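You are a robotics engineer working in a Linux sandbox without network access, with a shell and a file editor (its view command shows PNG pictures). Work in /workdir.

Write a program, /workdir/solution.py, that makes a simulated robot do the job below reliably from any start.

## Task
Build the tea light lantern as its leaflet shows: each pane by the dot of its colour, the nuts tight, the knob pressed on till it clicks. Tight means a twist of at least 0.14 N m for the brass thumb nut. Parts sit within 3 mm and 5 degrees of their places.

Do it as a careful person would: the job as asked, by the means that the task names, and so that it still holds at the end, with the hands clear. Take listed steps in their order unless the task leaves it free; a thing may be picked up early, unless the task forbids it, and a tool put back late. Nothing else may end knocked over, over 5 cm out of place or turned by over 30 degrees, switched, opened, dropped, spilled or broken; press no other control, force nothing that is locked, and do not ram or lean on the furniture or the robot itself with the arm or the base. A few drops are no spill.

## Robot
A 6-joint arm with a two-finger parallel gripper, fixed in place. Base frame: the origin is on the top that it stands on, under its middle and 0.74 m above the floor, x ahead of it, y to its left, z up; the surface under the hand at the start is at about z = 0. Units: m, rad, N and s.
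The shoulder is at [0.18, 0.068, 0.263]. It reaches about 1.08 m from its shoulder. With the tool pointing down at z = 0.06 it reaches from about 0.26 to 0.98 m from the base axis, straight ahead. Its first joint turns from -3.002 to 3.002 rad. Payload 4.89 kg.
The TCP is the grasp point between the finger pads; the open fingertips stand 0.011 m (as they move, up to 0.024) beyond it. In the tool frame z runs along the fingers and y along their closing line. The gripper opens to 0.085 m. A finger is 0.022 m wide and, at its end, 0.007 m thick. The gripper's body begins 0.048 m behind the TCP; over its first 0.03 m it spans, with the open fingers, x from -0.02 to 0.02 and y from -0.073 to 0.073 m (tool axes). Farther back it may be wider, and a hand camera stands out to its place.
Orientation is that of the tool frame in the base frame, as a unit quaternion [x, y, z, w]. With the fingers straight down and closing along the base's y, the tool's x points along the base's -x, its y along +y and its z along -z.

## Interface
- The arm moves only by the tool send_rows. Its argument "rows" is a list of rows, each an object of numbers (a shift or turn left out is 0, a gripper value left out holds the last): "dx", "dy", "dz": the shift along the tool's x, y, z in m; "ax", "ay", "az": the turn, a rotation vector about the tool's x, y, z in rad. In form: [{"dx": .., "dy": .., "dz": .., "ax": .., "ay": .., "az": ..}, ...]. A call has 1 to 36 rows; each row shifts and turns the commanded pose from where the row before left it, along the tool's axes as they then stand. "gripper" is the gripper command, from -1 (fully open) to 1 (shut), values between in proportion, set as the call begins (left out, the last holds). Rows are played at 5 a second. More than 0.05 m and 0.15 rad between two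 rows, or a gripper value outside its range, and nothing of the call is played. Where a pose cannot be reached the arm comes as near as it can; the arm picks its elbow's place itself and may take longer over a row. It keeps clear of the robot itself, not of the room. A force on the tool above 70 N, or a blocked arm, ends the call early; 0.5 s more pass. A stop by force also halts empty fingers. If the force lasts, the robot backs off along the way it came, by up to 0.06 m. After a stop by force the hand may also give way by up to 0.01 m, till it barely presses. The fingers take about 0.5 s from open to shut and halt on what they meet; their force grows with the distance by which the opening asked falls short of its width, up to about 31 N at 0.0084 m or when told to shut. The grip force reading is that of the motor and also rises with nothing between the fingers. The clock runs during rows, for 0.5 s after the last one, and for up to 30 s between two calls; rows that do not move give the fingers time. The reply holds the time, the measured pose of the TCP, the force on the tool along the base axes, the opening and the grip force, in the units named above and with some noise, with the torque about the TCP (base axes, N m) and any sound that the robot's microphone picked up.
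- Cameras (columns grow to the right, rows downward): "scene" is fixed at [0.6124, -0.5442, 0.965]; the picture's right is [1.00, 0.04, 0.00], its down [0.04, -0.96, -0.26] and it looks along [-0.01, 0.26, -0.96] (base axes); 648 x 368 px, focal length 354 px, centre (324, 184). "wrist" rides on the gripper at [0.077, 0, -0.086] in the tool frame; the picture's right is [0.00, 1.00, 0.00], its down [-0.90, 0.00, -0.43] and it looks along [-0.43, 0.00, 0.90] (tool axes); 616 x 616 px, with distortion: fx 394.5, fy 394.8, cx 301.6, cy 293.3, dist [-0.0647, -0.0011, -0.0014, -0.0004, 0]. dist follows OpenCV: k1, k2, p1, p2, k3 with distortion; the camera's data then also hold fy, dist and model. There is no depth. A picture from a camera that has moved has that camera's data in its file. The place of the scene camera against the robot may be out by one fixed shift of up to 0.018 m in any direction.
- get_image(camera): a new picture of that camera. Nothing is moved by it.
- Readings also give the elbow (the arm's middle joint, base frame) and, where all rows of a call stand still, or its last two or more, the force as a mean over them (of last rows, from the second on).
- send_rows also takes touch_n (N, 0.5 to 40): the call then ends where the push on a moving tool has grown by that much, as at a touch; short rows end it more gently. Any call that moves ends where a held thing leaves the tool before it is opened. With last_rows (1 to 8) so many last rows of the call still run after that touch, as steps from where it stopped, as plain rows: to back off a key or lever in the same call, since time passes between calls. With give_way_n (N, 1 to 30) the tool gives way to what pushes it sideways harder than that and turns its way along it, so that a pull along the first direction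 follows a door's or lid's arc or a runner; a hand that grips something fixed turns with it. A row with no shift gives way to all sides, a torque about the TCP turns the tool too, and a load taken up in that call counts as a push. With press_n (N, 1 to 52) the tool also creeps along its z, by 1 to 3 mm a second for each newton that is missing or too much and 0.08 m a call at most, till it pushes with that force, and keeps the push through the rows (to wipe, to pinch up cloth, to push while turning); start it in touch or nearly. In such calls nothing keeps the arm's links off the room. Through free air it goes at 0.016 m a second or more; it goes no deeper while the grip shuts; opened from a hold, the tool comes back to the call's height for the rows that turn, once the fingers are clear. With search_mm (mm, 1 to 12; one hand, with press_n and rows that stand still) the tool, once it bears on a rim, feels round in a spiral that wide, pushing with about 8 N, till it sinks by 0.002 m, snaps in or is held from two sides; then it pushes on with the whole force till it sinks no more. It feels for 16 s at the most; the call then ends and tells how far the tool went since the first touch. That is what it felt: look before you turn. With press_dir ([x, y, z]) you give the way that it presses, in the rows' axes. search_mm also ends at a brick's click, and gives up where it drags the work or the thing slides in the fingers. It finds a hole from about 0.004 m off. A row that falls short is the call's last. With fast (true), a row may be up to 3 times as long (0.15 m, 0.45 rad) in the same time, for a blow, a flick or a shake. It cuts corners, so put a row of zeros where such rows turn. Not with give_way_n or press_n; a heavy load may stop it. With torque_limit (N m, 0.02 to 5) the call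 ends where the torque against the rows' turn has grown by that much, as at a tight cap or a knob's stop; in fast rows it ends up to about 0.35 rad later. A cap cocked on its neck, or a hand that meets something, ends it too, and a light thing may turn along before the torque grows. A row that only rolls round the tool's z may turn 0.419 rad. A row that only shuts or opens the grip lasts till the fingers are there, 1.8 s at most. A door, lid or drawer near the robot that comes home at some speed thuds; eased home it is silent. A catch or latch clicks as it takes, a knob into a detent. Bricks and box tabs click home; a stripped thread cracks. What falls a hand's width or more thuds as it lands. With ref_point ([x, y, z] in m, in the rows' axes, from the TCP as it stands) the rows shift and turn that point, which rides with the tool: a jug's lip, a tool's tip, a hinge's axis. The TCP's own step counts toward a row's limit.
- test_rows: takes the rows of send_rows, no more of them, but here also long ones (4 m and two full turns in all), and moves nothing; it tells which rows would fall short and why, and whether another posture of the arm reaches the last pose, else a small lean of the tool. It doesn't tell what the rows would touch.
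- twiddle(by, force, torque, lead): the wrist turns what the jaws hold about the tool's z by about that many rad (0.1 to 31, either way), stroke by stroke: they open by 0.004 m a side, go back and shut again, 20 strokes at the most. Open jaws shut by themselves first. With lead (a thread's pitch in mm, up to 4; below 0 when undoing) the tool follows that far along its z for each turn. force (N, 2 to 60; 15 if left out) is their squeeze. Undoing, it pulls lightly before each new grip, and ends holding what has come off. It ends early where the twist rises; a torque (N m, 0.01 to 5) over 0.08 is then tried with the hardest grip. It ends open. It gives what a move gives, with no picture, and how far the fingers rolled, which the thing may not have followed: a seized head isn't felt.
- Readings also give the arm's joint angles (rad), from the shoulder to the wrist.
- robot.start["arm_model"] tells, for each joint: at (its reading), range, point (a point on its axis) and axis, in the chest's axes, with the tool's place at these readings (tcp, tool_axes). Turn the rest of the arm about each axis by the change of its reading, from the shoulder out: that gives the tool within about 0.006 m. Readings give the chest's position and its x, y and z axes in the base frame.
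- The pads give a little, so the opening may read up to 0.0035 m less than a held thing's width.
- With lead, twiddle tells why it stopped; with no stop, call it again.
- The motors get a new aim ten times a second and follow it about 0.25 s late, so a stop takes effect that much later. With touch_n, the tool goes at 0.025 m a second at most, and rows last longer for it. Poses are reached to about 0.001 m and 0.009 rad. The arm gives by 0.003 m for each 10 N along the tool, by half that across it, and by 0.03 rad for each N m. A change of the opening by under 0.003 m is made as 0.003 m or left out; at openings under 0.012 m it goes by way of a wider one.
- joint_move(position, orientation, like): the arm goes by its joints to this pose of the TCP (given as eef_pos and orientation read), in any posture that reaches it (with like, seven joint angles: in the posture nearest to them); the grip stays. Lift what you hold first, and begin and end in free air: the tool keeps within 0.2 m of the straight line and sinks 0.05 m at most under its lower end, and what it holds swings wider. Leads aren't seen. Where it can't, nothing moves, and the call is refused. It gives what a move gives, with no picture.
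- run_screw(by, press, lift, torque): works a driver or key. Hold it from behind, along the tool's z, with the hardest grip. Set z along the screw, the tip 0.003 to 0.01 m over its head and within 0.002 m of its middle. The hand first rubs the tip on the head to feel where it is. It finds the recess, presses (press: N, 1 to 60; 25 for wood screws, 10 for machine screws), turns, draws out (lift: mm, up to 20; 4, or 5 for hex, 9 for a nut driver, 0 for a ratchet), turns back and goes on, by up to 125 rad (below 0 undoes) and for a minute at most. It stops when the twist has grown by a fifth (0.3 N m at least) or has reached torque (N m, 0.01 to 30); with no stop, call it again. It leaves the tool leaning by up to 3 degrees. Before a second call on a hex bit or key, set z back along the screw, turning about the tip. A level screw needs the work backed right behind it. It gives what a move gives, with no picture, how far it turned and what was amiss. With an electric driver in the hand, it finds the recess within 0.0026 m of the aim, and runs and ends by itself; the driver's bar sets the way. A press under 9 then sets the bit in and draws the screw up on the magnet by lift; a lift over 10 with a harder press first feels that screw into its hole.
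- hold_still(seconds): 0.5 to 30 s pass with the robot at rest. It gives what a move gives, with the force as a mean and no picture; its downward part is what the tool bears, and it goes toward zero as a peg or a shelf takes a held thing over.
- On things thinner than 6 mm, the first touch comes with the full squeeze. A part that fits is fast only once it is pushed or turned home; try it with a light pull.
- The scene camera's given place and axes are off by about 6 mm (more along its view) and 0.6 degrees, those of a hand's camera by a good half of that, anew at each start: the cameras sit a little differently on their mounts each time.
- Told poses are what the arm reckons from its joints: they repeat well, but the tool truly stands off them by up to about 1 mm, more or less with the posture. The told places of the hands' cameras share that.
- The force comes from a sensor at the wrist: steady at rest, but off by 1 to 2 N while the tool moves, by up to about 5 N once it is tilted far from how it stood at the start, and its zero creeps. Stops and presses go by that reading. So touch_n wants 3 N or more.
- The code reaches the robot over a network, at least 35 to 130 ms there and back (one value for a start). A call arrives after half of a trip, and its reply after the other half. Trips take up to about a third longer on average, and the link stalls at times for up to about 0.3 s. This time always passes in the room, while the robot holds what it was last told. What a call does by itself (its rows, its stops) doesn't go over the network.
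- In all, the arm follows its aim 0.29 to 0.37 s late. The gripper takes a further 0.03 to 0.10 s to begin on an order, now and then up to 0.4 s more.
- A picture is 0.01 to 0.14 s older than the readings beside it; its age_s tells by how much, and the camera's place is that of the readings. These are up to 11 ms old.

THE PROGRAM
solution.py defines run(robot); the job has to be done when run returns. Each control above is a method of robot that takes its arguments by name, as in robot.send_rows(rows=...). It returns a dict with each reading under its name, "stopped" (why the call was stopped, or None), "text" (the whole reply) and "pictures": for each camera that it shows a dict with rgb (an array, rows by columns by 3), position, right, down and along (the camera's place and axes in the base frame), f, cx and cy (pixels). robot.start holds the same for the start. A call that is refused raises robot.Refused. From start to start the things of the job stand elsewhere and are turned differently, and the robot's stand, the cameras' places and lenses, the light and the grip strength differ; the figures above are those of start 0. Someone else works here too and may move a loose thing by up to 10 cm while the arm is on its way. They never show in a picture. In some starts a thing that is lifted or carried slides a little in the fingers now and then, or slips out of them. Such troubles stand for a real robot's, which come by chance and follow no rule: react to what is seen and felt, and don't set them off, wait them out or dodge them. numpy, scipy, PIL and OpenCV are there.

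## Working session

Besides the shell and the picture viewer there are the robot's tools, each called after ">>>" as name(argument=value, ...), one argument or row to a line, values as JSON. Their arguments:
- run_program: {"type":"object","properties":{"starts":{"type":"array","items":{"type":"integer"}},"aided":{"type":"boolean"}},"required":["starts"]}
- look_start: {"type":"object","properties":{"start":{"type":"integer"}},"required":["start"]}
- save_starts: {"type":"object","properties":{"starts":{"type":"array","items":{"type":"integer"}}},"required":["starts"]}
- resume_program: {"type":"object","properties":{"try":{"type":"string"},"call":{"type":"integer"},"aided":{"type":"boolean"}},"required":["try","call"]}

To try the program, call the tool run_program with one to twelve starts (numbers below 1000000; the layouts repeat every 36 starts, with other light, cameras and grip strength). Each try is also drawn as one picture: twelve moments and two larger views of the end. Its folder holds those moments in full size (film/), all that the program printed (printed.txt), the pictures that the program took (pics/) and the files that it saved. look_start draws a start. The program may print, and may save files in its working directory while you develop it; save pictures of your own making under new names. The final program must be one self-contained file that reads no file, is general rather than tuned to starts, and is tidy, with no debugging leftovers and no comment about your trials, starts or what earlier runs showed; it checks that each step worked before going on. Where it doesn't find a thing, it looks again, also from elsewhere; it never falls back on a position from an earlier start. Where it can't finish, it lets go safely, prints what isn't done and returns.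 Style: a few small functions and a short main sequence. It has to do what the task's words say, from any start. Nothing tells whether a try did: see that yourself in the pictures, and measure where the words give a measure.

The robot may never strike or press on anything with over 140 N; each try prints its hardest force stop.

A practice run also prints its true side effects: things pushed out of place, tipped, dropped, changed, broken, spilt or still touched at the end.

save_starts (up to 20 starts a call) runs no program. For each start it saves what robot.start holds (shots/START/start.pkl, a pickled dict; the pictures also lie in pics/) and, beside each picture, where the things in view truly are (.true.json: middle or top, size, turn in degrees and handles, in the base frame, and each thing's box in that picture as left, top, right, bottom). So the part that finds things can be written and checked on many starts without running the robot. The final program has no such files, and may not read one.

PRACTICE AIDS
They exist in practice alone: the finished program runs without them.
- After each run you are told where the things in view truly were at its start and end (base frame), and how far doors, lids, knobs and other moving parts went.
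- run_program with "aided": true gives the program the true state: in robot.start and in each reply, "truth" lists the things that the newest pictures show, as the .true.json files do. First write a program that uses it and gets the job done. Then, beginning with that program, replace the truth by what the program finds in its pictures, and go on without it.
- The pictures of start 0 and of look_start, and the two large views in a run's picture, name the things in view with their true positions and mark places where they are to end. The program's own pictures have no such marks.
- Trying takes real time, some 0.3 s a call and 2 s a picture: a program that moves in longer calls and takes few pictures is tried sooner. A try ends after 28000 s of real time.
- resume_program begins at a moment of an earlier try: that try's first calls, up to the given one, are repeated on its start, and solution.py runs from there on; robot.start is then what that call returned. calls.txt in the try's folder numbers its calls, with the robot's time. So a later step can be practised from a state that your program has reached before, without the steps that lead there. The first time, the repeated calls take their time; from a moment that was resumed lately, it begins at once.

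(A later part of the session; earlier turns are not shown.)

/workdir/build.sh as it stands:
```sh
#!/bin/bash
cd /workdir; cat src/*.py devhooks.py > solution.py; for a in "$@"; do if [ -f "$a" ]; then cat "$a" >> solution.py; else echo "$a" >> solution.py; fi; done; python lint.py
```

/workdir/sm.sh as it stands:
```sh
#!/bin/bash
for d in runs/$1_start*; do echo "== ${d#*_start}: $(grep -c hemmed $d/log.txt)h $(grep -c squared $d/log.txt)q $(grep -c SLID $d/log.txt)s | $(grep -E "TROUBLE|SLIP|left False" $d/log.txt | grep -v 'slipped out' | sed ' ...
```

View /workdir/v/a.png

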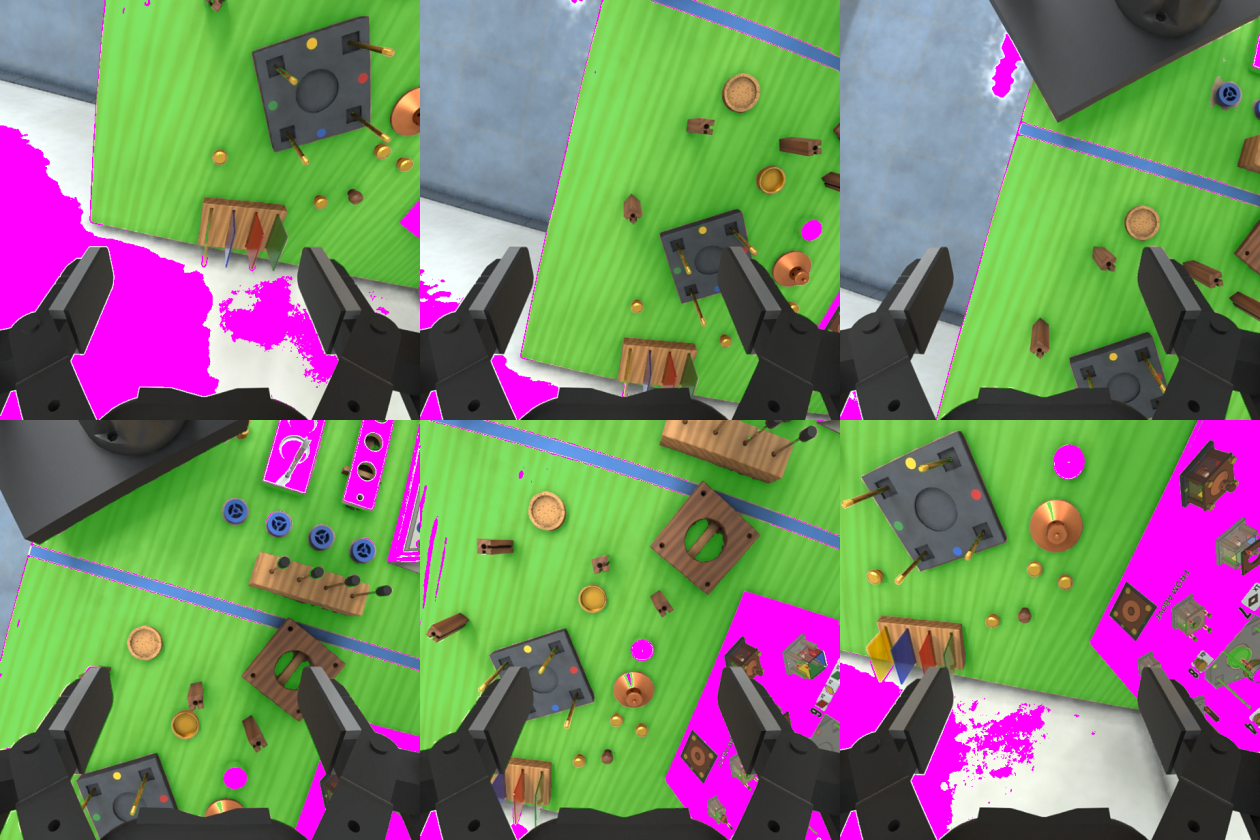

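>>> resume_program(
  try="044_start103",
  call=216,
)

```text
start 103: the program ran to its end; ended at 604 s after 109 calls; force stops 0; side effects: none; picture: runs/047_start103/film.png
truly, at the start (base frame, m): slate lantern base middle [0.582, -0.321, 0.056], turned 170.0 degrees; cork coaster middle [0.349, -0.162, 0.007], turned -110.0 degrees; tea light holder middle [0.502, -0.169, 0.007], turned -107.0 degrees; white tea light middle [0.618, -0.138, 0.014], turned 59.0 degrees; grooved post middle [0.36, -0.249, 0.039], turned 145.0 degrees; grooved post middle [0.423, -0.394, 0.039], turned 111.0 degrees; grooved post middle [0.554, -0.073, 0.039], turned 96.0 degrees; grooved post middle [0.458, -0.123, 0.039], turned 163.0 degrees; red pane middle [0.771, -0.499, 0.042], turned -35.0 degrees; yellow pane middle [0.723, -0.567, 0.042], turned -35.0 degrees; green pane middle [0.795, -0.466, 0.042], turned -35.0 degrees; blue pane middle [0.746, -0.535, 0.042], turned -35.0 degrees; top frame middle [0.505, 0.031, 0.017], turned -67.0 degrees; copper vent cowl middle [0.685, -0.191, 0.025], turned -44.0 degrees; brass thumb nut middle [0.61, -0.484, 0.009], turned 62.0 degrees; brass thumb nut middle [0.776, -0.366, 0.009], turned 60.0 degrees
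truly, at the end (base frame, m): slate lantern base middle [0.582, -0.321, 0.056], turned 170.0 degrees; cork coaster middle [0.582, -0.321, 0.023], turned -76.0 degrees; tea light holder middle [0.582, -0.322, 0.032], turned -103.0 degrees; white tea light middle [0.583, -0.322, 0.042], turned 145.0 degrees; grooved post middle [0.36, -0.249, 0.039], turned 145.0 degrees; grooved post middle [0.423, -0.394, 0.039], turned 111.0 degrees; grooved post middle [0.554, -0.073, 0.039], turned 96.0 degrees; grooved post middle [0.458, -0.123, 0.039], turned 163.0 degrees; red pane middle [0.771, -0.499, 0.042], turned -35.0 degrees; yellow pane middle [0.723, -0.567, 0.042], turned -35.0 degrees; green pane middle [0.795, -0.466, 0.042], turned -35.0 degrees; blue pane middle [0.746, -0.535, 0.042], turned -35.0 degrees; top frame middle [0.505, 0.031, 0.017], turned -67.0 degrees; copper vent cowl middle [0.685, -0.191, 0.025], turned -44.0 degrees; brass thumb nut middle [0.61, -0.484, 0.009], turned 62.0 degrees; brass thumb nut middle [0.776, -0.366, 0.009], turned 60.0 degrees
The lantern is built.
```

```bash
cd /workdir; rm -rf runs/03[0-3]_*/view*.pkl runs/03[0-3]_*/show*.jpg; ./build.sh; df -h /workdir | tail -1
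```

```text
unused []
/dev/vda        252G  2.2G   79G   3% /
```

>>> run_program(
  starts=[105,106,107,108,109,110,111,112,113,114,115,122],
)

```text
start 105: the program ran to its end; ended at 1695 s after 787 calls; force stops 0; side effects: none; picture: runs/048_start105/film.png
truly, at the start (base frame, m): slate lantern base middle [0.626, -0.487, 0.056], turned -30.0 degrees; cork coaster middle [0.396, -0.372, 0.007], turned 62.0 degrees; tea light holder middle [0.636, -0.295, 0.007], turned -31.0 degrees; white tea light middle [0.717, -0.186, 0.014], turned 62.0 degrees; grooved post middle [0.666, -0.36, 0.039], turned -29.0 degrees; grooved post middle [0.544, -0.051, 0.039], turned -54.0 degrees; grooved post middle [0.495, -0.103, 0.039], turned -7.0 degrees; grooved post middle [0.497, -0.305, 0.039], turned -72.0 degrees; red pane middle [1.001, -0.473, 0.042], turned -42.0 degrees; yellow pane middle [0.945, -0.536, 0.042], turned -42.0 degrees; green pane middle [1.028, -0.444, 0.042], turned -42.0 degrees; blue pane middle [0.972, -0.506, 0.042], turned -42.0 degrees; top frame middle [0.648, -0.098, 0.017], turned -43.0 degrees; copper vent cowl middle [0.803, -0.223, 0.025], turned -48.0 degrees; brass thumb nut middle [0.761, -0.605, 0.009], turned -27.0 degrees; brass thumb nut middle [0.819, -0.328, 0.009], turned -60.0 degrees
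truly, at the end (base frame, m): slate lantern base middle [0.625, -0.486, 0.056], turned -29.0 degrees; top frame middle [0.625, -0.486, 0.1], turned -29.0 degrees; copper vent cowl middle [0.624, -0.486, 0.123], turned -107.0 degrees; brass thumb nut middle [0.606, -0.42, 0.114], turned -3.0 degrees; brass thumb nut middle [0.559, -0.504, 0.114], turned -107.0 degrees; brass thumb nut middle [0.643, -0.551, 0.114], turned 41.0 degrees; brass thumb nut middle [0.69, -0.468, 0.114], turned -49.0 degrees; wooden knob middle [0.624, -0.486, 0.153], turned -108.0 degrees
The lantern is built.

start 106: the program ran to its end; ended at 1514 s after 717 calls; force stops 0; side effects: none; picture: runs/048_start106/film.png
truly, at the start (base frame, m): slate lantern base middle [0.69, -0.327, 0.056], turned -46.0 degrees; cork coaster middle [0.602, -0.508, 0.007], turned 140.0 degrees; tea light holder middle [0.584, -0.22, 0.007], turned -167.0 degrees; white tea light middle [0.72, -0.13, 0.014], turned -80.0 degrees; grooved post middle [0.521, -0.16, 0.039], turned -63.0 degrees; grooved post middle [0.462, -0.219, 0.039], turned 60.0 degrees; grooved post middle [0.497, -0.018, 0.039], turned -153.0 degrees; grooved post middle [0.569, -0.403, 0.039], turned -71.0 degrees; red pane middle [0.957, -0.423, 0.042], turned -40.0 degrees; yellow pane middle [0.903, -0.487, 0.042], turned -40.0 degrees; green pane middle [0.983, -0.392, 0.042], turned -40.0 degrees; blue pane middle [0.929, -0.456, 0.042], turned -40.0 degrees; top frame middle [0.626, -0.071, 0.017], turned -45.0 degrees; copper vent cowl middle [0.801, -0.178, 0.025], turned -49.0 degrees; brass thumb nut middle [0.758, -0.535, 0.009], turned 122.0 degrees; brass thumb nut middle [0.817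, -0.477, 0.009], turned 164.0 degrees
truly, at the end (base frame, m): slate lantern base middle [0.687, -0.324, 0.056], turned -47.0 degrees; grooved post middle [0.685, -0.392, 0.056], turned -136.0 degrees; red pane middle [0.652, -0.357, 0.057], turned -47.0 degrees; top frame middle [0.688, -0.324, 0.1], turned -47.0 degrees; copper vent cowl middle [0.687, -0.325, 0.123], turned -126.0 degrees; brass thumb nut middle [0.755, -0.327, 0.114], turned 103.0 degrees; brass thumb nut middle [0.685, -0.392, 0.114], turned 131.0 degrees; brass thumb nut middle [0.619, -0.322, 0.114], turned 172.0 degrees; brass thumb nut middle [0.689, -0.257, 0.114], turned 171.0 degrees; wooden knob middle [0.687, -0.325, 0.153], turned -102.0 degrees; frame rest middle [0.626, -0.071, 0.006], turned -45.0 degrees; pane rack middle [0.943, -0.439, 0.01], turned -40.0 degrees; lantern leaflet middle [0.996, -0.156, 0.133], turned -45.0 degrees
The lantern is built.

start 107: the program ran to its end; ended at 1506 s after 758 calls; force stops 0; side effects: none; picture: runs/048_start107/film.png
truly, at the start (base frame, m): slate lantern base middle [0.642, -0.345, 0.056], turned -43.0 degrees; cork coaster middle [0.587, -0.54, 0.007], turned 39.0 degrees; tea light holder middle [0.297, -0.211, 0.007], turned 144.0 degrees; white tea light middle [0.725, -0.219, 0.014], turned -42.0 degrees; grooved post middle [0.671, -0.503, 0.039], turned -133.0 degrees; grooved post middle [0.44, -0.094, 0.039], turned 43.0 degrees; grooved post middle [0.44, -0.367, 0.039], turned -22.0 degrees; grooved post middle [0.499, -0.333, 0.039], turned -123.0 degrees; red pane middle [0.777, -0.583, 0.042], turned -41.0 degrees; yellow pane middle [0.722, -0.646, 0.042], turned -41.0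 degrees; green pane middle [0.803, -0.552, 0.042], turned -41.0 degrees; blue pane middle [0.748, -0.616, 0.042], turned -41.0 degrees; top frame middle [0.566, -0.064, 0.017], turned -40.0 degrees; copper vent cowl middle [0.898, -0.46, 0.025], turned 139.0 degrees; brass thumb nut middle [0.743, -0.4, 0.009], turned 55.0 degrees; brass thumb nut middle [0.771, -0.371, 0.009], turned -46.0 degrees
truly, at the end (base frame, m): slate lantern base middle [0.641, -0.342, 0.056], turned -44.0 degrees; grooved post middle [0.643, -0.41, 0.056], turned -134.0 degrees; grooved post middle [0.574, -0.343, 0.056], turned 136.0 degrees; grooved post middle [0.64, -0.274, 0.056], turned 47.0 degrees; red pane middle [0.609, -0.377, 0.057], turned -44.0 degrees; blue pane middle [0.607, -0.31, 0.057], turned 46.0 degrees; top frame middle [0.642, -0.342, 0.1], turned -44.0 degrees; copper vent cowl middle [0.641, -0.342, 0.123], turned 155.0 degrees; brass thumb nut middle [0.64, -0.274, 0.114], turned -164.0 degrees; brass thumb nut middle [0.573, -0.343, 0.114], turned 57.0 degrees; brass thumb nut middle [0.642, -0.41, 0.114], turned 161.0 degrees; brass thumb nut middle [0.709, -0.341, 0.114], turned 144.0 degrees; wooden knob middle [0.641, -0.342, 0.153], turned -67.0 degrees; lantern leaflet middle [0.89, -0.135, 0.133], turned -45.0 degrees; pane rack middle [0.763, -0.598, 0.01], turned -41.0 degrees; frame rest middle [0.566, -0.064, 0.006], turned -40.0 degrees
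The lantern is built.

start 108: the program ran to its end; ended at 1751 s after 839 calls; force stops 0; side effects: none; picture: runs/048_start108/film.png
truly, at the start (base frame, m): slate lantern base middle [0.609, -0.309, 0.056], turned 137.0 degrees; cork coaster middle [0.335, -0.056, 0.007], turned 75.0 degrees; tea light holder middle [0.534, -0.153, 0.007], turned 152.0 degrees; white tea light middle [0.633, -0.145, 0.014], turned -136.0 degrees; grooved post middle [0.375, -0.122, 0.039], turned 179.0 degrees; grooved post middle [0.37, -0.192, 0.039], turned -74.0 degrees; grooved post middle [0.342, -0.241, 0.039], turned -51.0 degrees; grooved post middle [0.427, -0.25, 0.039], turned -60.0 degrees; red pane middle [0.805, -0.458, 0.042], turned -35.0 degrees; green pane middle [0.828, -0.425, 0.042], turned -35.0 degrees; blue pane middle [0.781, -0.494, 0.042], turned -35.0 degrees; top frame middle [0.504, -0.021, 0.017], turned -54.0 degrees; copper vent cowl middle [0.415, -0.372, 0.025], turned -25.0 degrees; brass thumb nut middle [0.539, -0.484, 0.009], turned 177.0 degrees; brass thumb nut middle [0.58, -0.45, 0.009], turned -155.0 degrees; brass thumb nut middle [0.657, -0.447, 0.009], turned -71.0 degrees
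truly, at the end (base frame, m): slate lantern base middle [0.607, -0.309, 0.056], turned 136.0 degrees; top frame middle [0.607, -0.31, 0.1], turned -44.0 degrees; copper vent cowl middle [0.607, -0.309, 0.123], turned 65.0 degrees; brass thumb nut middle [0.54, -0.31, 0.114], turned 172.0 degrees; brass thumb nut middle [0.609, -0.377, 0.114], turned 119.0 degrees; brass thumb nut middle [0.675, -0.308, 0.114], turned -134.0 degrees; brass thumb nut middle [0.606, -0.241, 0.114], turned -104.0 degrees; wooden knob middle [0.607, -0.309, 0.153], turned -41.0 degrees; pane rack middle [0.793, -0.476, 0.01], turned -35.0 degrees; lantern leaflet middle [0.744, 0.011, 0.133], turned -43.0 degrees; frame rest middle [0.504, -0.021, 0.006], turned -54.0 degrees
The lantern is built.

start 109: the program ran to its end; ended at 1481 s after 686 calls; force stops 0; side effects: none; picture: runs/048_start109/film.png
truly, at the start (base frame, m): slate lantern base middle [0.569, -0.275, 0.056], turned -55.0 degrees; cork coaster middle [0.238, -0.187, 0.007], turned 45.0 degrees; tea light holder middle [0.294, -0.315, 0.007], turned 22.0 degrees; white tea light middle [0.516, -0.092, 0.014], turned -118.0 degrees; grooved post middle [0.445, -0.332, 0.039], turned -134.0 degrees; grooved post middle [0.409, -0.292, 0.039], turned -50.0 degrees; grooved post middle [0.542, -0.038, 0.039], turned 110.0 degrees; grooved post middle [0.381, -0.006, 0.039], turned -142.0 degrees; red pane middle [0.78, -0.441, 0.042], turned -47.0 degrees; yellow pane middle [0.719, -0.497, 0.042], turned -47.0 degrees; green pane middle [0.81, -0.414, 0.042], turned -47.0 degrees; blue pane middle [0.748, -0.47, 0.042], turned -47.0 degrees; top frame middle [0.488, 0.067, 0.017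], turned -39.0 degrees; copper vent cowl middle [0.64, -0.123, 0.025], turned 43.0 degrees; brass thumb nut middle [0.561, -0.473, 0.009], turned 170.0 degrees; brass thumb nut middle [0.655, -0.376, 0.009], turned -43.0 degrees
truly, at the end (base frame, m): slate lantern base middle [0.566, -0.272, 0.056], turned -55.0 degrees; grooved post middle [0.499, -0.261, 0.056], turned 124.0 degrees; grooved post middle [0.554, -0.34, 0.056], turned -145.0 degrees; grooved post middle [0.578, -0.206, 0.056], turned 37.0 degrees; red pane middle [0.527, -0.301, 0.057], turned -55.0 degrees; blue pane middle [0.538, -0.234, 0.057], turned 35.0 degrees; top frame middle [0.566, -0.272, 0.1], turned -56.0 degrees; copper vent cowl middle [0.566, -0.273, 0.123], turned -27.0 degrees; brass thumb nut middle [0.554, -0.339, 0.114], turned 149.0 degrees; brass thumb nut middle [0.499, -0.26, 0.114], turned -56.0 degrees; brass thumb nut middle [0.578, -0.206, 0.114], turned -22.0 degrees; brass thumb nut middle [0.633, -0.284, 0.114], turned 30.0 degrees; wooden knob middle [0.566, -0.273, 0.153], turned -75.0 degrees; lantern leaflet middle [0.806, -0.04, 0.133], turned -45.0 degrees; pane rack middle [0.764, -0.456, 0.01], turned -48.0 degrees; frame rest middle [0.488, 0.067, 0.006], turned -40.0 degrees
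The lantern is built.

start 110: the program ran to its end; ended at 1545 s after 710 calls; force stops 0; side effects: none; picture: runs/048_start110/film.png
truly, at the start (base frame, m): slate lantern base middle [0.536, -0.245, 0.056], turned -62.0 degrees; cork coaster middle [0.363, -0.054, 0.007], turned -99.0 degrees; tea light holder middle [0.217, -0.093, 0.007], turned -139.0 degrees; white tea light middle [0.634, -0.097, 0.014], turned -34.0 degrees; grooved post middle [0.427, -0.382, 0.039], turned -165.0 degrees; grooved post middle [0.274, -0.166, 0.039], turned 93.0 degrees; grooved post middle [0.308, -0.097, 0.039], turned 130.0 degrees; grooved post middle [0.538, -0.077, 0.039], turned -16.0 degrees; red pane middle [0.783, -0.397, 0.042], turned -35.0 degrees; yellow pane middle [0.735, -0.465, 0.042], turned -35.0 degrees; green pane middle [0.807, -0.364, 0.042], turned -35.0 degrees; blue pane middle [0.758, -0.433, 0.042], turned -35.0 degrees; top frame middle [0.476, 0.023, 0.017], turned -52.0 degrees; copper vent cowl middle [0.69, -0.172, 0.025], turned -118.0 degrees; brass thumb nut middle [0.683, -0.505, 0.009], turned 154.0 degrees; brass thumb nut middle [0.647, -0.341, 0.009], turned 45.0 degrees
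truly, at the end (base frame, m): slate lantern base middle [0.534, -0.244, 0.056], turned -63.0 degrees; grooved post middle [0.47, -0.223, 0.056], turned 116.0 degrees; grooved post middle [0.513, -0.308, 0.056], turned -154.0 degrees; grooved post middle [0.556, -0.18, 0.056], turned 27.0 degrees; red pane middle [0.492, -0.266, 0.057], turned -64.0 degrees; blue pane middle [0.514, -0.201, 0.057], turned 27.0 degrees; top frame middle [0.534, -0.244, 0.1], turned -63.0 degrees; copper vent cowl middle [0.535, -0.244, 0.123], turned 178.0 degrees; brass thumb nut middle [0.599, -0.265, 0.114], turned -144.0 degrees; brass thumb nut middle [0.513, -0.309, 0.114], turned -64.0 degrees; brass thumb nut middle [0.47, -0.223, 0.114], turned -101.0 degrees; brass thumb nut middle [0.556, -0.18, 0.114], turned -138.0 degrees; wooden knob middle [0.535, -0.244, 0.153], turned -175.0 degrees; lantern leaflet middle [0.784, -0.029, 0.133], turned -45.0 degrees; frame rest middle [0.476, 0.023, 0.006], turned -52.0 degrees; pane rack middle [0.77, -0.415, 0.01], turned -35.0 degrees
The lantern is built.

start 111: the program ran to its end; ended at 1620 s after 797 calls; force stops 0; side effects: none; picture: runs/048_start111/film.png
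truly, at the start (base frame, m): slate lantern base middle [0.562, -0.272, 0.056], turned 134.0 degrees; cork coaster middle [0.44, -0.34, 0.007], turned 53.0 degrees; tea light holder middle [0.356, -0.095, 0.007], turned -164.0 degrees; white tea light middle [0.476, -0.124, 0.014], turned 46.0 degrees; grooved post middle [0.318, -0.255, 0.039], turned 157.0 degrees; grooved post middle [0.255, -0.214, 0.039], turned -143.0 degrees; grooved post middle [0.397, -0.142, 0.039], turned -155.0 degrees; grooved post middle [0.528, -0.029, 0.039], turned -130.0 degrees; red pane middle [0.695, -0.472, 0.042], turned -54.0 degrees; yellow pane middle [0.627, -0.522, 0.042], turned -54.0 degrees; green pane middle [0.727, -0.449, 0.042], turned -54.0 degrees; blue pane middle [0.66, -0.498, 0.042], turned -54.0 degrees; top frame middle [0.454, 0.026, 0.017], turned -45.0 degrees; copper vent cowl middle [0.614, -0.127, 0.025], turned -29.0 degrees; brass thumb nut middle [0.544, -0.414, 0.009], turned 62.0 degrees; brass thumb nut middle [0.614, -0.383, 0.009], turned -53.0 degrees
truly, at the end (base frame, m): slate lantern base middle [0.56, -0.269, 0.056], turned 134.0 degrees; grooved post middle [0.559, -0.337, 0.056], turned -136.0 degrees; grooved post middle [0.492, -0.267, 0.056], turned 134.0 degrees; grooved post middle [0.561, -0.201, 0.056], turned 44.0 degrees; red pane middle [0.595, -0.236, 0.057], turned -46.0 degrees; yellow pane middle [0.527, -0.234, 0.057], turned 44.0 degrees; green pane middle [0.526, -0.302, 0.057], turned -46.0 degrees; top frame middle [0.561, -0.269, 0.1], turned -46.0 degrees; copper vent cowl middle [0.561, -0.27, 0.123], turned -76.0 degrees; brass thumb nut middle [0.492, -0.268, 0.114], turned 13.0 degrees; brass thumb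 nut middle [0.628, -0.27, 0.114], turned -173.0 degrees; brass thumb nut middle [0.561, -0.201, 0.114], turned 114.0 degrees; brass thumb nut middle [0.559, -0.337, 0.114], turned 24.0 degrees; wooden knob middle [0.561, -0.27, 0.153], turned 128.0 degrees; pane rack middle [0.677, -0.485, 0.01], turned -54.0 degrees; lantern leaflet middle [0.748, -0.002, 0.133], turned -42.0 degrees
The lantern is built.

start 112: the program ran to its end; ended at 1508 s after 722 calls; force stops 0; side effects: none; picture: runs/048_start112/film.png
truly, at the start (base frame, m): slate lantern base middle [0.583, -0.227, 0.056], turned -129.0 degrees; cork coaster middle [0.356, -0.161, 0.007], turned 16.0 degrees; white tea light middle [0.618, -0.088, 0.014], turned 51.0 degrees; grooved post middle [0.403, 0.099, 0.039], turned 56.0 degrees; grooved post middle [0.484, -0.159, 0.039], turned -154.0 degrees; grooved post middle [0.322, -0.283, 0.039], turned -107.0 degrees; red pane middle [0.717, -0.493, 0.042], turned -50.0 degrees; yellow pane middle [0.653, -0.546, 0.042], turned -50.0 degrees; green pane middle [0.748, -0.467, 0.042], turned -50.0 degrees; blue pane middle [0.684, -0.521, 0.042], turned -50.0 degrees; top frame middle [0.465, 0.015, 0.017], turned -44.0 degrees; copper vent cowl middle [0.439, -0.401, 0.025], turned -179.0 degrees; brass thumb nut middle [0.619, -0.407, 0.009], turned 14.0 degrees; brass thumb nut middle [0.557, -0.37, 0.009], turned -24.0 degrees; brass thumb nut middle [0.727, -0.236, 0.009], turned 28.0 degrees; brass thumb nut middle [0.66, -0.344, 0.009], turned 109.0 degrees
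truly, at the end (base frame, m): slate lantern base middle [0.579, -0.225, 0.056], turned -130.0 degrees; grooved post middle [0.573, -0.157, 0.056], turned 50.0 degrees; grooved post middle [0.585, -0.293, 0.056], turned -129.0 degrees; grooved post middle [0.511, -0.231, 0.056], turned 140.0 degrees; red pane middle [0.542, -0.195, 0.057], turned 51.0 degrees; yellow pane middle [0.548, -0.262, 0.057], turned -40.0 degrees; top frame middle [0.579, -0.225, 0.1], turned -39.0 degrees; copper vent cowl middle [0.579, -0.225, 0.123], turned -159.0 degrees; brass thumb nut middle [0.647, -0.219, 0.114], turned -7.0 degrees; brass thumb nut middle [0.585, -0.292, 0.114], turned -95.0 degrees; brass thumb nut middle [0.511, -0.231, 0.114], turned 62.0 degrees; brass thumb nut middle [0.573, -0.157, 0.114], turned 44.0 degrees; wooden knob middle [0.579, -0.225, 0.153], turned -154.0 degrees; lantern leaflet middle [0.763, -0.016, 0.133], turned -46.0 degrees; frame rest middle [0.464, 0.015, 0.006], turned -43.0 degrees; pane rack middle [0.698, -0.508, 0.01], turned -50.0 degrees
The lantern is built.

start 113: the program ran to its end; ended at 1497 s after 704 calls; force stops 0; side effects: none; picture: runs/048_start113/film.png
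truly, at the start (base frame, m): slate lantern base middle [0.215, -0.563, 0.056], turned -91.0 degrees; cork coaster middle [0.244, -0.327, 0.007], turned 174.0 degrees; tea light holder middle [0.057, -0.535, 0.007], turned -62.0 degrees; white tea light middle [0.34, -0.481, 0.014], turned 41.0 degrees; grooved post middle [0.203, -0.395, 0.039], turned -130.0 degrees; grooved post middle [0.107, -0.317, 0.039], turned 86.0 degrees; grooved post middle [0.125, -0.411, 0.039], turned 93.0 degrees; grooved post middle [0.249, -0.214, 0.039], turned -54.0 degrees; red pane middle [0.285, -0.843, 0.042], turned -101.0 degrees; yellow pane middle [0.203, -0.828, 0.042], turned -101.0 degrees; blue pane middle [0.242, -0.835, 0.042], turned -101.0 degrees; top frame middle [0.357, -0.341, 0.017], turned -86.0 degrees; copper vent cowl middle [0.371, -0.571, 0.025], turned -104.0 degrees; brass thumb nut middle [-0.008, -0.671, 0.009], turned 141.0 degrees; wooden knob middle [0.399, -0.653, 0.013], turned 52.0 degrees; lantern leaflet middle [0.539, -0.588, 0.133], turned -89.0 degrees
truly, at the end (base frame, m): slate lantern base middle [0.215, -0.561, 0.056], turned -90.0 degrees; grooved post middle [0.167, -0.513, 0.056], turned 88.0 degrees; grooved post middle [0.263, -0.513, 0.056], turned 1.0 degrees; blue pane middle [0.214, -0.513, 0.057], turned -1.0 degrees; top frame middle [0.214, -0.561, 0.1], turned -91.0 degrees; copper vent cowl middle [0.215, -0.561, 0.123], turned -135.0 degrees; brass thumb nut middle [0.166, -0.609, 0.114], turned 149.0 degrees; brass thumb nut middle [0.167, -0.513, 0.114], turned -90.0 degrees; brass thumb nut middle [0.262, -0.609, 0.114], turned 153.0 degrees; brass thumb nut middle [0.263, -0.513, 0.114], turned -36.0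 degrees; wooden knob middle [0.215, -0.561, 0.153], turned -24.0 degrees; lantern leaflet middle [0.539, -0.588, 0.133], turned -89.0 degrees; frame rest middle [0.357, -0.341, 0.006], turned -86.0 degrees; pane rack middle [0.263, -0.839, 0.01], turned -101.0 degrees
The lantern is built.

start 114: the program ran to its end; ended at 1863 s after 957 calls; force stops 0; side effects: none; picture: runs/048_start114/film.png
truly, at the start (base frame, m): slate lantern base middle [0.619, -0.477, 0.056], turned 37.0 degrees; cork coaster middle [0.393, -0.232, 0.007], turned -33.0 degrees; tea light holder middle [0.448, -0.321, 0.007], turned -179.0 degrees; white tea light middle [0.776, -0.251, 0.014], turned -51.0 degrees; grooved post middle [0.494, -0.278, 0.039], turned 7.0 degrees; grooved post middle [0.384, -0.41, 0.039], turned 29.0 degrees; grooved post middle [0.732, -0.165, 0.039], turned -153.0 degrees; grooved post middle [0.518, -0.403, 0.039], turned -170.0 degrees; red pane middle [0.892, -0.586, 0.042], turned -49.0 degrees; yellow pane middle [0.829, -0.641, 0.042], turned -49.0 degrees; green pane middle [0.922, -0.56, 0.042], turned -49.0 degrees; blue pane middle [0.859, -0.615, 0.042], turned -49.0 degrees; top frame middle [0.588, -0.168, 0.017], turned -49.0 degrees; copper vent cowl middle [0.714, -0.331, 0.025], turned -9.0 degrees; brass thumb nut middle [0.773, -0.537, 0.009], turned 70.0 degrees; brass thumb nut middle [0.744, -0.442, 0.009], turned -84.0 degrees
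truly, at the end (base frame, m): slate lantern base middle [0.619, -0.475, 0.056], turned 38.0 degrees; grooved post middle [0.628, -0.407, 0.056], turned 38.0 degrees; top frame middle [0.619, -0.475, 0.1], turned -52.0 degrees; copper vent cowl middle [0.619, -0.475, 0.123], turned -47.0 degrees; brass thumb nut middle [0.627, -0.408, 0.114], turned 81.0 degrees; brass thumb nut middle [0.61, -0.542, 0.114], turned -52.0 degrees; brass thumb nut middle [0.686, -0.483, 0.114], turned 153.0 degrees; brass thumb nut middle [0.551, -0.466, 0.114], turned -54.0 degrees; wooden knob middle [0.619, -0.475, 0.153], turned -39.0 degrees; pane rack middle [0.871, -0.605, 0.01], turned -49.0 degrees; frame rest middle [0.588, -0.168, 0.006], turned -49.0 degrees
The lantern is built.

start 115: the program ran to its end; ended at 1583 s after 750 calls; force stops 0; side effects: none; picture: runs/048_start115/film.png
truly, at the start (base frame, m): slate lantern base middle [0.667, -0.357, 0.056], turned -53.0 degrees; cork coaster middle [0.374, -0.38, 0.007], turned 46.0 degrees; tea light holder middle [0.473, -0.426, 0.007], turned -161.0 degrees; white tea light middle [0.677, -0.151, 0.014], turned 157.0 degrees; grooved post middle [0.552, -0.267, 0.039], turned 173.0 degrees; grooved post middle [0.489, -0.012, 0.039], turned -32.0 degrees; grooved post middle [0.535, -0.184, 0.039], turned -148.0 degrees; grooved post middle [0.402, -0.174, 0.039], turned -140.0 degrees; red pane middle [0.97, -0.463, 0.042], turned -43.0 degrees; yellow pane middle [0.913, -0.524, 0.042], turned -43.0 degrees; green pane middle [0.998, -0.434, 0.042], turned -43.0 degrees; blue pane middle [0.94, -0.495, 0.042], turned -43.0 degrees; top frame middle [0.578, -0.091, 0.017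], turned -45.0 degrees; copper vent cowl middle [0.761, -0.238, 0.025], turned -45.0 degrees; brass thumb nut middle [0.771, -0.512, 0.009], turned 30.0 degrees; brass thumb nut middle [0.775, -0.443, 0.009], turned -60.0 degrees
truly, at the end (base frame, m): slate lantern base middle [0.665, -0.357, 0.056], turned -53.0 degrees; grooved post middle [0.674, -0.29, 0.056], turned 38.0 degrees; grooved post middle [0.732, -0.366, 0.056], turned -52.0 degrees; grooved post middle [0.597, -0.349, 0.056], turned 127.0 degrees; grooved post middle [0.656, -0.425, 0.056], turned -142.0 degrees; top frame middle [0.665, -0.357, 0.1], turned -53.0 degrees; copper vent cowl middle [0.665, -0.357, 0.123], turned -98.0 degrees; brass thumb nut middle [0.732, -0.366, 0.114], turned 1.0 degrees; brass thumb nut middle [0.656, -0.424, 0.114], turned -23.0 degrees; brass thumb nut middle [0.598, -0.348, 0.114], turned 68.0 degrees; brass thumb nut middle [0.674, -0.29, 0.114], turned -17.0 degrees; wooden knob middle [0.665, -0.357, 0.153], turned -104.0 degrees; lantern leaflet middle [0.884, -0.126, 0.133], turned -46.0 degrees; frame rest middle [0.578, -0.09, 0.006], turned -45.0 degrees; pane rack middle [0.953, -0.482, 0.01], turned -44.0 degrees
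The lantern is built.

start 122: the program ran to its end; ended at 1193 s after 724 calls; force stops 0; side effects: none; picture: runs/048_start122/film.png
truly, at the start (base frame, m): slate lantern base middle [0.203, -0.642, 0.056], turned -98.0 degrees; cork coaster middle [0.025, -0.41, 0.007], turned 113.0 degrees; tea light holder middle [0.016, -0.705, 0.007], turned 61.0 degrees; white tea light middle [0.33, -0.534, 0.014], turned -92.0 degrees; grooved post middle [0.265, -0.327, 0.039], turned -76.0 degrees; grooved post middle [0.198, -0.312, 0.039], turned -83.0 degrees; grooved post middle [0.065, -0.581, 0.039], turned 151.0 degrees; grooved post middle [0.002, -0.562, 0.039], turned 158.0 degrees; red pane middle [0.107, -0.894, 0.042], turned -84.0 degrees; yellow pane middle [0.024, -0.903, 0.042], turned -84.0 degrees; blue pane middle [0.064, -0.898, 0.042], turned -84.0 degrees; top frame middle [0.346, -0.427, 0.017], turned -85.0 degrees; copper vent cowl middle [0.364, -0.638, 0.025], turned -108.0 degrees; brass thumb nut middle [0.09, -0.792, 0.009], turned 140.0 degrees; brass thumb nut middle [0.201, -0.778, 0.009], turned -99.0 degrees; brass thumb nut middle [0.302, -0.91, 0.009], turned -150.0 degrees
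truly, at the end (base frame, m): 
Not done: the nut is out of reach, so the lantern has only 13 of its parts.
```

```bash
cd /workdir; ./sm.sh 048; sed -n '/CHECKPOINT 12/,$p' runs/048_start122/log.txt | cut -c1-220 | head -70; grep -E "accept (nut|knob)|hemmed|touch down" runs/048_start122/log.txt
```

```text
== 105: 1h 4q 0s | 
== 106: 1h 2q 0s | 
== 107: 3h 0q 0s | 
== 108: 1h 0q 2s |  100 coaster has gone; 348 post has slid in the fingers; 552 post would not go into its place; 589 post has slid in the fingers;
== 109: 1h 0q 0s | 
== 110: 0h 0q 0s | 
== 111: 3h 0q 2s |  400 post has slid in the fingers; 493 post has slid in the fingers;
== 112: 1h 0q 0s | 
== 113: 1h 0q 0s | 
== 114: 1h 10q 0s |  843 blue pane met something over the lantern; 869 blue pane met something over the lantern; 896 blue pane met something over the lantern; 922 blue pane met something over the lantern; 948 blue pane met something over the lantern; 975 blue pane met something over the lantern;
== 115: 1h 4q 0s | 
== 122: 1h 0q 0s |  670 SLIP nut at [1.11 -13.7 139.8]; 733 SLIP nut at [-4.21 20.4 140.2]; 798 SLIP nut at [11.6 31.9 139.2];1014 nut is out of reach;1024 nut is out of reach;1074 nut is out of reach;1129 nut is out of reach;1163 nut is out of reach;
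 649 CHECKPOINT 12 real 645.05 cpu 35.01 MB 276
 649 grasp nut 0 [147.4 -466.9 29.0] posture [-1.67 0.11 456.2] lean 0.00 way 3 opening 40 hold x 0.00
 653   see nut [-0.01 0.34 0.00] [0.00 0.00 -0.00] 0.51 1.00
 665   see nut [0.08 -0.12 0.00] [0.00 0.00 -0.00] 0.44 1.00
 666   closed 22 17.00 21.20 18.20
 666   hold moved [-0.04 1.21 0.00] [-0.05 -0.18 0.00] 0.35
 668   seat [48.0 48.0 111.0] -74.95
 670     stop [149.9 -480.2 168.9] gap 15.10 stopped in row 4: the held thing left the tool; the commanded pose is now the measured one 
 670 SLIP nut at [1.11 -13.7 139.8] 17.00 15.10 0.10
 670 TROUBLE the nut slipped out of the fingers
 670 topped in row 4: the held thing left the tool; the commanded pose is now the measured one
 677 candidates nut t70 [  89. -771.   20.] 0.50; nut t90 [  91. -769.   20.] 0.44; nut t70 [ 223. -557.    0.] 0.44; nut t0 [ 222. -557.    0.] 0.43; nut t90 [ 223. -557.    0.] 0.42; nut t0 [  88. -773.   20.] 0.42; nu
 699 candidates
 712 candidates nut t70 [ 221. -560.    0.] 0.51; nut t90 [ 224. -554.    0.] 0.33; nut t180 [ 224. -559.    0.] 0.31; nut t0 [ 223. -559.    0.] 0.27; nut t180 [ 223. -556.    6.] 0.26; nut t0 [ 219. -560.    6.] 0.25;
 712 accept nut 70 [221.4 -559.8 0.00] -156.82 0.51
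 712 grasp nut 0 [200.2 -778.4 29.0] posture [-1.56 -1.30 132.5] lean 0.00 way 3 opening 40 hold x 0.00
 721   see nut [1.06 0.03 0.00] [0.00 0.00 0.00] 0.51 1.00
 728   see nut [0.37 -0.07 0.00] [0.00 0.00 0.00] 0.47 1.00
 730   closed 22 17.00 21.60 21.40
 730   hold moved [0.08 0.28 0.00] [0.07 -0.02 -0.00] 0.37
 731   seat [48.0 48.0 111.0] -164.86
 733     stop [197.0 -757.5 169.3] gap 14.70 stopped in row 5: the held thing left the tool; the commanded pose is now the measured one 
 733 SLIP nut at [-4.21 20.4 140.2] 17.00 14.70 0.10
 733 TROUBLE the nut slipped out of the fingers
 733 topped in row 5: the held thing left the tool; the commanded pose is now the measured one
 742   see nut [0.81 -0.27 0.00] [0.00 0.00 0.00] 0.65 1.00
 742   see nut [0.32 -0.08 0.00] [0.00 0.00 0.00] 0.62 1.00
 742   see knob [0.48 -0.00 0.00] [0.00 0.00 0.00] 0.45 1.00
 742 candidates nut t180 [ 202. -730.    0.] 0.65; nut t180 [ 200. -729.   20.] 0.54; nut t0 [ 202. -730.    0.] 0.51; nut t0 [ 200. -731.   20.] 0.41; nut t70 [ 202. -732.    0.] 0.33; nut t70 [ 200. -731.   20.] 0.32;
 770 candidates nut t180 [ 202. -730.    0.] 0.66; nut t180 [ 202. -729.    6.] 0.52; nut t0 [ 202. -729.    0.] 0.51; nut t0 [ 204. -729.    6.] 0.39; nut t70 [ 199. -729.    0.] 0.37; nut t70 [ 201. -731.    6.] 0.35; 
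 770 accept nut 180 [202.2 -729.5 0.00] 0.00 0.66
 770 grasp nut 0 [88.8 -791.5 29.0] posture [-1.70 -0.13 131.4] lean 0.00 way 3 opening 40 hold x 0.00
 786   see nut [0.26 -0.41 0.00] [0.00 0.00 0.00] 0.49 1.00
 794   see nut [0.21 0.16 0.00] [0.00 0.00 0.00] 0.45 1.00
 795   closed 22 17.00 21.60 18.20
 795   hold moved [0.11 -0.08 -0.00] [0.00 0.01 0.00] 0.33
 797   seat [48.0 48.0 111.0] -89.92
 798     stop [100.7 -759.6 168.4] gap 16.40 stopped in row 5: the held thing left the tool; the commanded pose is now the measured one 
 798 SLIP nut at [11.6 31.9 139.2] 17.00 16.40 0.10
 798 TROUBLE the nut slipped out of the fingers
 798 topped in row 5: the held thing left the tool; the commanded pose is now the measured one
 806   see nut [-0.07 -0.74 0.00] [0.00 0.00 0.00] 0.64 0.99
 806 candidates nut t180 [  49. -769.    0.] 0.63; nut t0 [  50. -768.    0.] 0.57; nut t180 [  54. -765.   20.] 0.55; nut t0 [ 320. -806.   20.] 0.49; nut t0 [  56. -765.   20.] 0.47; nut t70 [ 319. -806.   20.] 0.44; n
 830 candidates nut t180 [  50. -769.    0.] 0.65; nut t180 [  50. -768.    6.] 0.49; nut t0 [  50. -768.    0.] 0.48; nut t0 [  51. -770.    6.] 0.43; nut t70 [  53. -770.    0.] 0.35; nut t70 [  49. -769.    6.] 0.35; 
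 830 accept nut 180 [49.6 -768.6 0.00] 0.00 0.65
 830 grasp nut 0 [331.1 -812.5 29.0] posture [-1.41 -0.10 66.0] lean 0.00 way 3 opening 40 hold x 0.00
 837   see nut [0.52 0.71 0.00] [0.00 0.00 0.00] 0.52 1.00
 844   see nut [-0.21 -0.09 0.00] [0.00 0.00 0.00] 0.46 1.00
 846   closed 22 17.00 22.10 21.50
 846   hold moved [-0.13 0.95 -0.00] [0.00 -0.00 0.00] 0.32
 848   seat [48.0 48.0 111.0] -104.87
 851   hold [-0.15 -0.03 -0.04] [0.01 -0.57 -0.00] 0.71 gap 22.10
 851   lantern [0.20 0.33 0.00] 0.03 0.47
 854   hold [-0.14 -0.00 -0.02] [0.01 -0.54 0.00] 0.71 gap 22.10
 854   lantern [0.15 0.41 0.00] 0.04 0.49
 855   miss [0.20 0.19 -0.09] 0
 857   lower 112.00 True foot [48.2 48.0 112.3] [0.70 -0.20 0.50]
 857   lower 117.00 True foot [48.2 48.0 112.3] [0.70 -0.20 0.50]
 859     stop [161.7 -587.1 139.8] gap 22.10 stopped in row 7: the force on the tool changed by as much as was asked; the commanded pose now lies on the ro 
 859   lower 105.00 False foot [48.3 48.3 110.4] [0.90 0.00 0.50]
 862   started 110.09 2.29 (-0.30 0.60 3.30)
 864     stop [161.7 -587.3 139.5] gap 22.10 stopped in row 7: the force on the tool changed by as much as was asked; the commanded pose now lies on the ro 
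 929   twiddle 20.53 106.99 None 
 988   twiddle 36.23 103.39 None 
1010   twiddle 37.63 103.00 the twist at the wrist rose to the torque asked for 
1014   left [1.41 -0.47 0.00] 0.50 True
1014 CHECKPOINT 13 real 1198.13 cpu 98.88 MB 276
1014 TROUBLE the nut is out of reach
1024   see nut [-0.18 0.25 0.00] [0.00 0.00 0.85] 0.35 1.00
1024 candidates
  42 accept nut 0 [200.2 -778.4 0.00] 0.00 0.64
  42 accept nut 0 [330.3 -812.2 0.00] 0.00 0.62
  42 accept nut 0 [88.5 -791.4 0.00] 0.00 0.62
  42 accept nut 0 [299.6 -910.0 0.00] 0.00 0.56
  42 accept knob 0 [318.0 -756.3 0.00] 0.00 0.55
  42 hemmed in nut [299.6 -910.0]
  68 touch down nut 0 [147.6 -467.2 0.00] lean 11.91
 712 accept nut 70 [221.4 -559.8 0.00] -156.82 0.51
 770 accept nut 180 [202.2 -729.5 0.00] 0.00 0.66
 830 accept nut 180 [49.6 -768.6 0.00] 0.00 0.65
1074 accept nut 180 [201.2 -729.2 0.00] 0.00 0.57
1163 accept nut 180 [202.2 -729.5 0.00] 0.00 0.69
```

```bash
cd /workdir; sed -n '/CHECKPOINT 9 /,/CHECKPOINT 11/p' runs/048_start114/log.txt | grep -v "lower\|miss " | cut -c1-170
```

```text
 704 CHECKPOINT 9 real 686.80 cpu 106.84 MB 327
 704 grasp green pane 0 [907.3 -541.5 69.2] posture [-0.67 0.14 15.0] lean 30.08 way 3 opening 21 hold x 9.91
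 711   see green pane [0.95 -1.16 0.07] [0.48 -0.00 0.24] 0.68 0.84
 723   closed 3 0.00 2.70 39.90
 723   hold moved [0.00 -0.15 -0.00] [0.01 -0.00 0.32] 0.30
 725 touch down green pane 0 [524.7 -311.2 0.00] lean 30.12
 742     stop [548.5 -305.0 61.7] gap 2.70 stopped in row 13: the force on the tool changed by as much as was asked; the commanded pose now lies on the r 
 747   squared up [1.14 0.00 64.9] 0.02 1
 748   seat [0.00 48.0 20.5] -0.00
 755   lantern [-0.41 -0.21 0.00] -0.07 0.56
 759   lantern [-0.23 0.15 0.00] -0.00 0.54
 770     stop [591.5 -438.6 86.3] gap 2.70 stopped in row 10: the force on the tool changed by as much as was asked; the commanded pose now lies on the r 
 782     stop [589.1 -435.9 117.9] gap 0.00 stopped in row 8: the force on the tool changed by as much as was asked; the commanded pose now lies on the ro 
 782   top 0.49
 784   left [0.00 0.00 0.00] 0.64 True
 784 CHECKPOINT 10 real 758.36 cpu 110.26 MB 327
 784 grasp blue pane 0 [849.9 -609.3 69.0] posture [-0.75 0.03 22.8] lean 30.55 way 3 opening 21 hold x 9.91
 792   see blue pane [6.46 -6.38 0.64] [-4.82 0.01 0.44] 0.41 0.63
 802   closed 3 0.00 2.70 40.20
 802   hold moved [0.00 0.34 0.00] [-0.24 -0.00 -0.23] 0.50
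 804 touch down blue pane 0 [524.4 -311.6 0.00] lean 29.85
 824     stop [548.9 -305.4 62.7] gap 2.70 stopped in row 11: the force on the tool changed by as much as was asked; the commanded pose now lies on the r 
 829   squared up [-13.4 0.00 65.2] 0.03 1
 830   seat [-48.0 0.00 20.5] -90.00
 835   lantern [0.57 0.09 0.00] 0.08 0.49
 843     stop [573.5 -496.2 176.4] gap 2.70 stopped in row 6: the force on the tool changed by as much as was asked; the commanded pose now lies on the ro 
 843 TROUBLE the blue pane met something over the lantern
 843 touch down blue pane 0 [524.6 -311.2 0.00] lean 0.21
 856     stop [513.4 -304.7 65.3] gap 2.70 stopped in row 10: the force on the tool changed by as much as was asked; the commanded pose now lies on the r 
 860   squared up [12.7 -0.00 65.0] 0.03 1
 862   seat [-48.0 0.00 20.5] -90.00
 864   lantern [-0.06 -0.43 0.00] -0.13 0.52
 869     stop [588.9 -516.3 177.0] gap 2.70 stopped in row 6: the force on the tool changed by as much as was asked; the commanded pose now lies on the ro 
 869 TROUBLE the blue pane met something over the lantern
 869 touch down blue pane 0 [524.6 -311.3 0.00] lean 0.11
 884     stop [535.5 -317.6 65.0] gap 2.70 stopped in row 11: the force on the tool changed by as much as was asked; the commanded pose now lies on the r 
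 888   squared up [-12.2 -0.00 65.0] 0.03 1
 889   seat [-48.0 0.00 20.5] -90.00
 892   lantern [-0.33 0.52 0.00] 0.03 0.49
 896     stop [574.1 -496.6 176.8] gap 2.70 stopped in row 6: the force on the tool changed by as much as was asked; the commanded pose now lies on the ro 
 896 TROUBLE the blue pane met something over the lantern
 896 touch down blue pane 0 [524.5 -311.5 0.00] lean 0.05
 908     stop [513.5 -304.4 64.8] gap 2.70 stopped in row 10: the force on the tool changed by as much as was asked; the commanded pose now lies on the r 
 912   squared up [13.8 -0.00 65.0] 0.03 1
 914   seat [-48.0 0.00 20.5] -90.00
 917   lantern [0.25 -0.02 0.00] 0.01 0.47
 922     stop [590.1 -517.4 176.4] gap 2.70 stopped in row 6: the force on the tool changed by as much as was asked; the commanded pose now lies on the ro 
 922 TROUBLE the blue pane met something over the lantern
 922 touch down blue pane 0 [524.6 -311.3 0.00] lean 0.05
 936     stop [536.1 -319.1 64.7] gap 2.70 stopped in row 11: the force on the tool changed by as much as was asked; the commanded pose now lies on the r 
 940   squared up [-14.1 -0.00 65.1] 0.03 1
 941   seat [-48.0 0.00 20.5] -90.00
 944   lantern [-0.06 -0.20 0.00] 0.05 0.50
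 948     stop [574.2 -495.0 176.6] gap 2.70 stopped in row 6: the force on the tool changed by as much as was asked; the commanded pose now lies on the ro 
 948 TROUBLE the blue pane met something over the lantern
 948 touch down blue pane 0 [524.5 -311.4 0.00] lean 0.05
 960     stop [512.1 -303.8 65.1] gap 2.70 stopped in row 10: the force on the tool changed by as much as was asked; the commanded pose now lies on the r 
 966   squared up [14.2 0.00 64.8] 0.03 1
 968   seat [-48.0 0.00 20.5] -90.00
 971   lantern [0.23 0.03 0.00] -0.04 0.51
 975     stop [590.2 -516.6 176.6] gap 2.70 stopped in row 6: the force on the tool changed by as much as was asked; the commanded pose now lies on the ro 
 975 TROUBLE the blue pane met something over the lantern
 975 touch down blue pane 0 [524.6 -311.2 0.00] lean 0.22
 987     stop [537.3 -318.2 64.9] gap 2.70 stopped in row 10: the force on the tool changed by as much as was asked; the commanded pose now lies on the r 
 991   squared up [8.00 0.00 64.8] 0.02 1
 992   seat [-48.0 0.00 20.5] -90.00
 995   lantern [-0.40 -0.43 0.00] -0.11 0.50
1000   lantern [0.18 0.35 0.00] 0.16 0.52
1014     stop [586.5 -512.5 85.7] gap 2.70 stopped in row 11: the force on the tool changed by as much as was asked; the commanded pose now lies on the r 
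1026     stop [584.5 -504.0 117.8] gap 0.00 stopped in row 9: the force on the tool changed by as much as was asked; the commanded pose now lies on the ro 
1026   top 0.39
1029   left [2.40 -0.15 0.00] 0.68 True
1029 CHECKPOINT 11 real 986.00 cpu 119.24 MB 327
```

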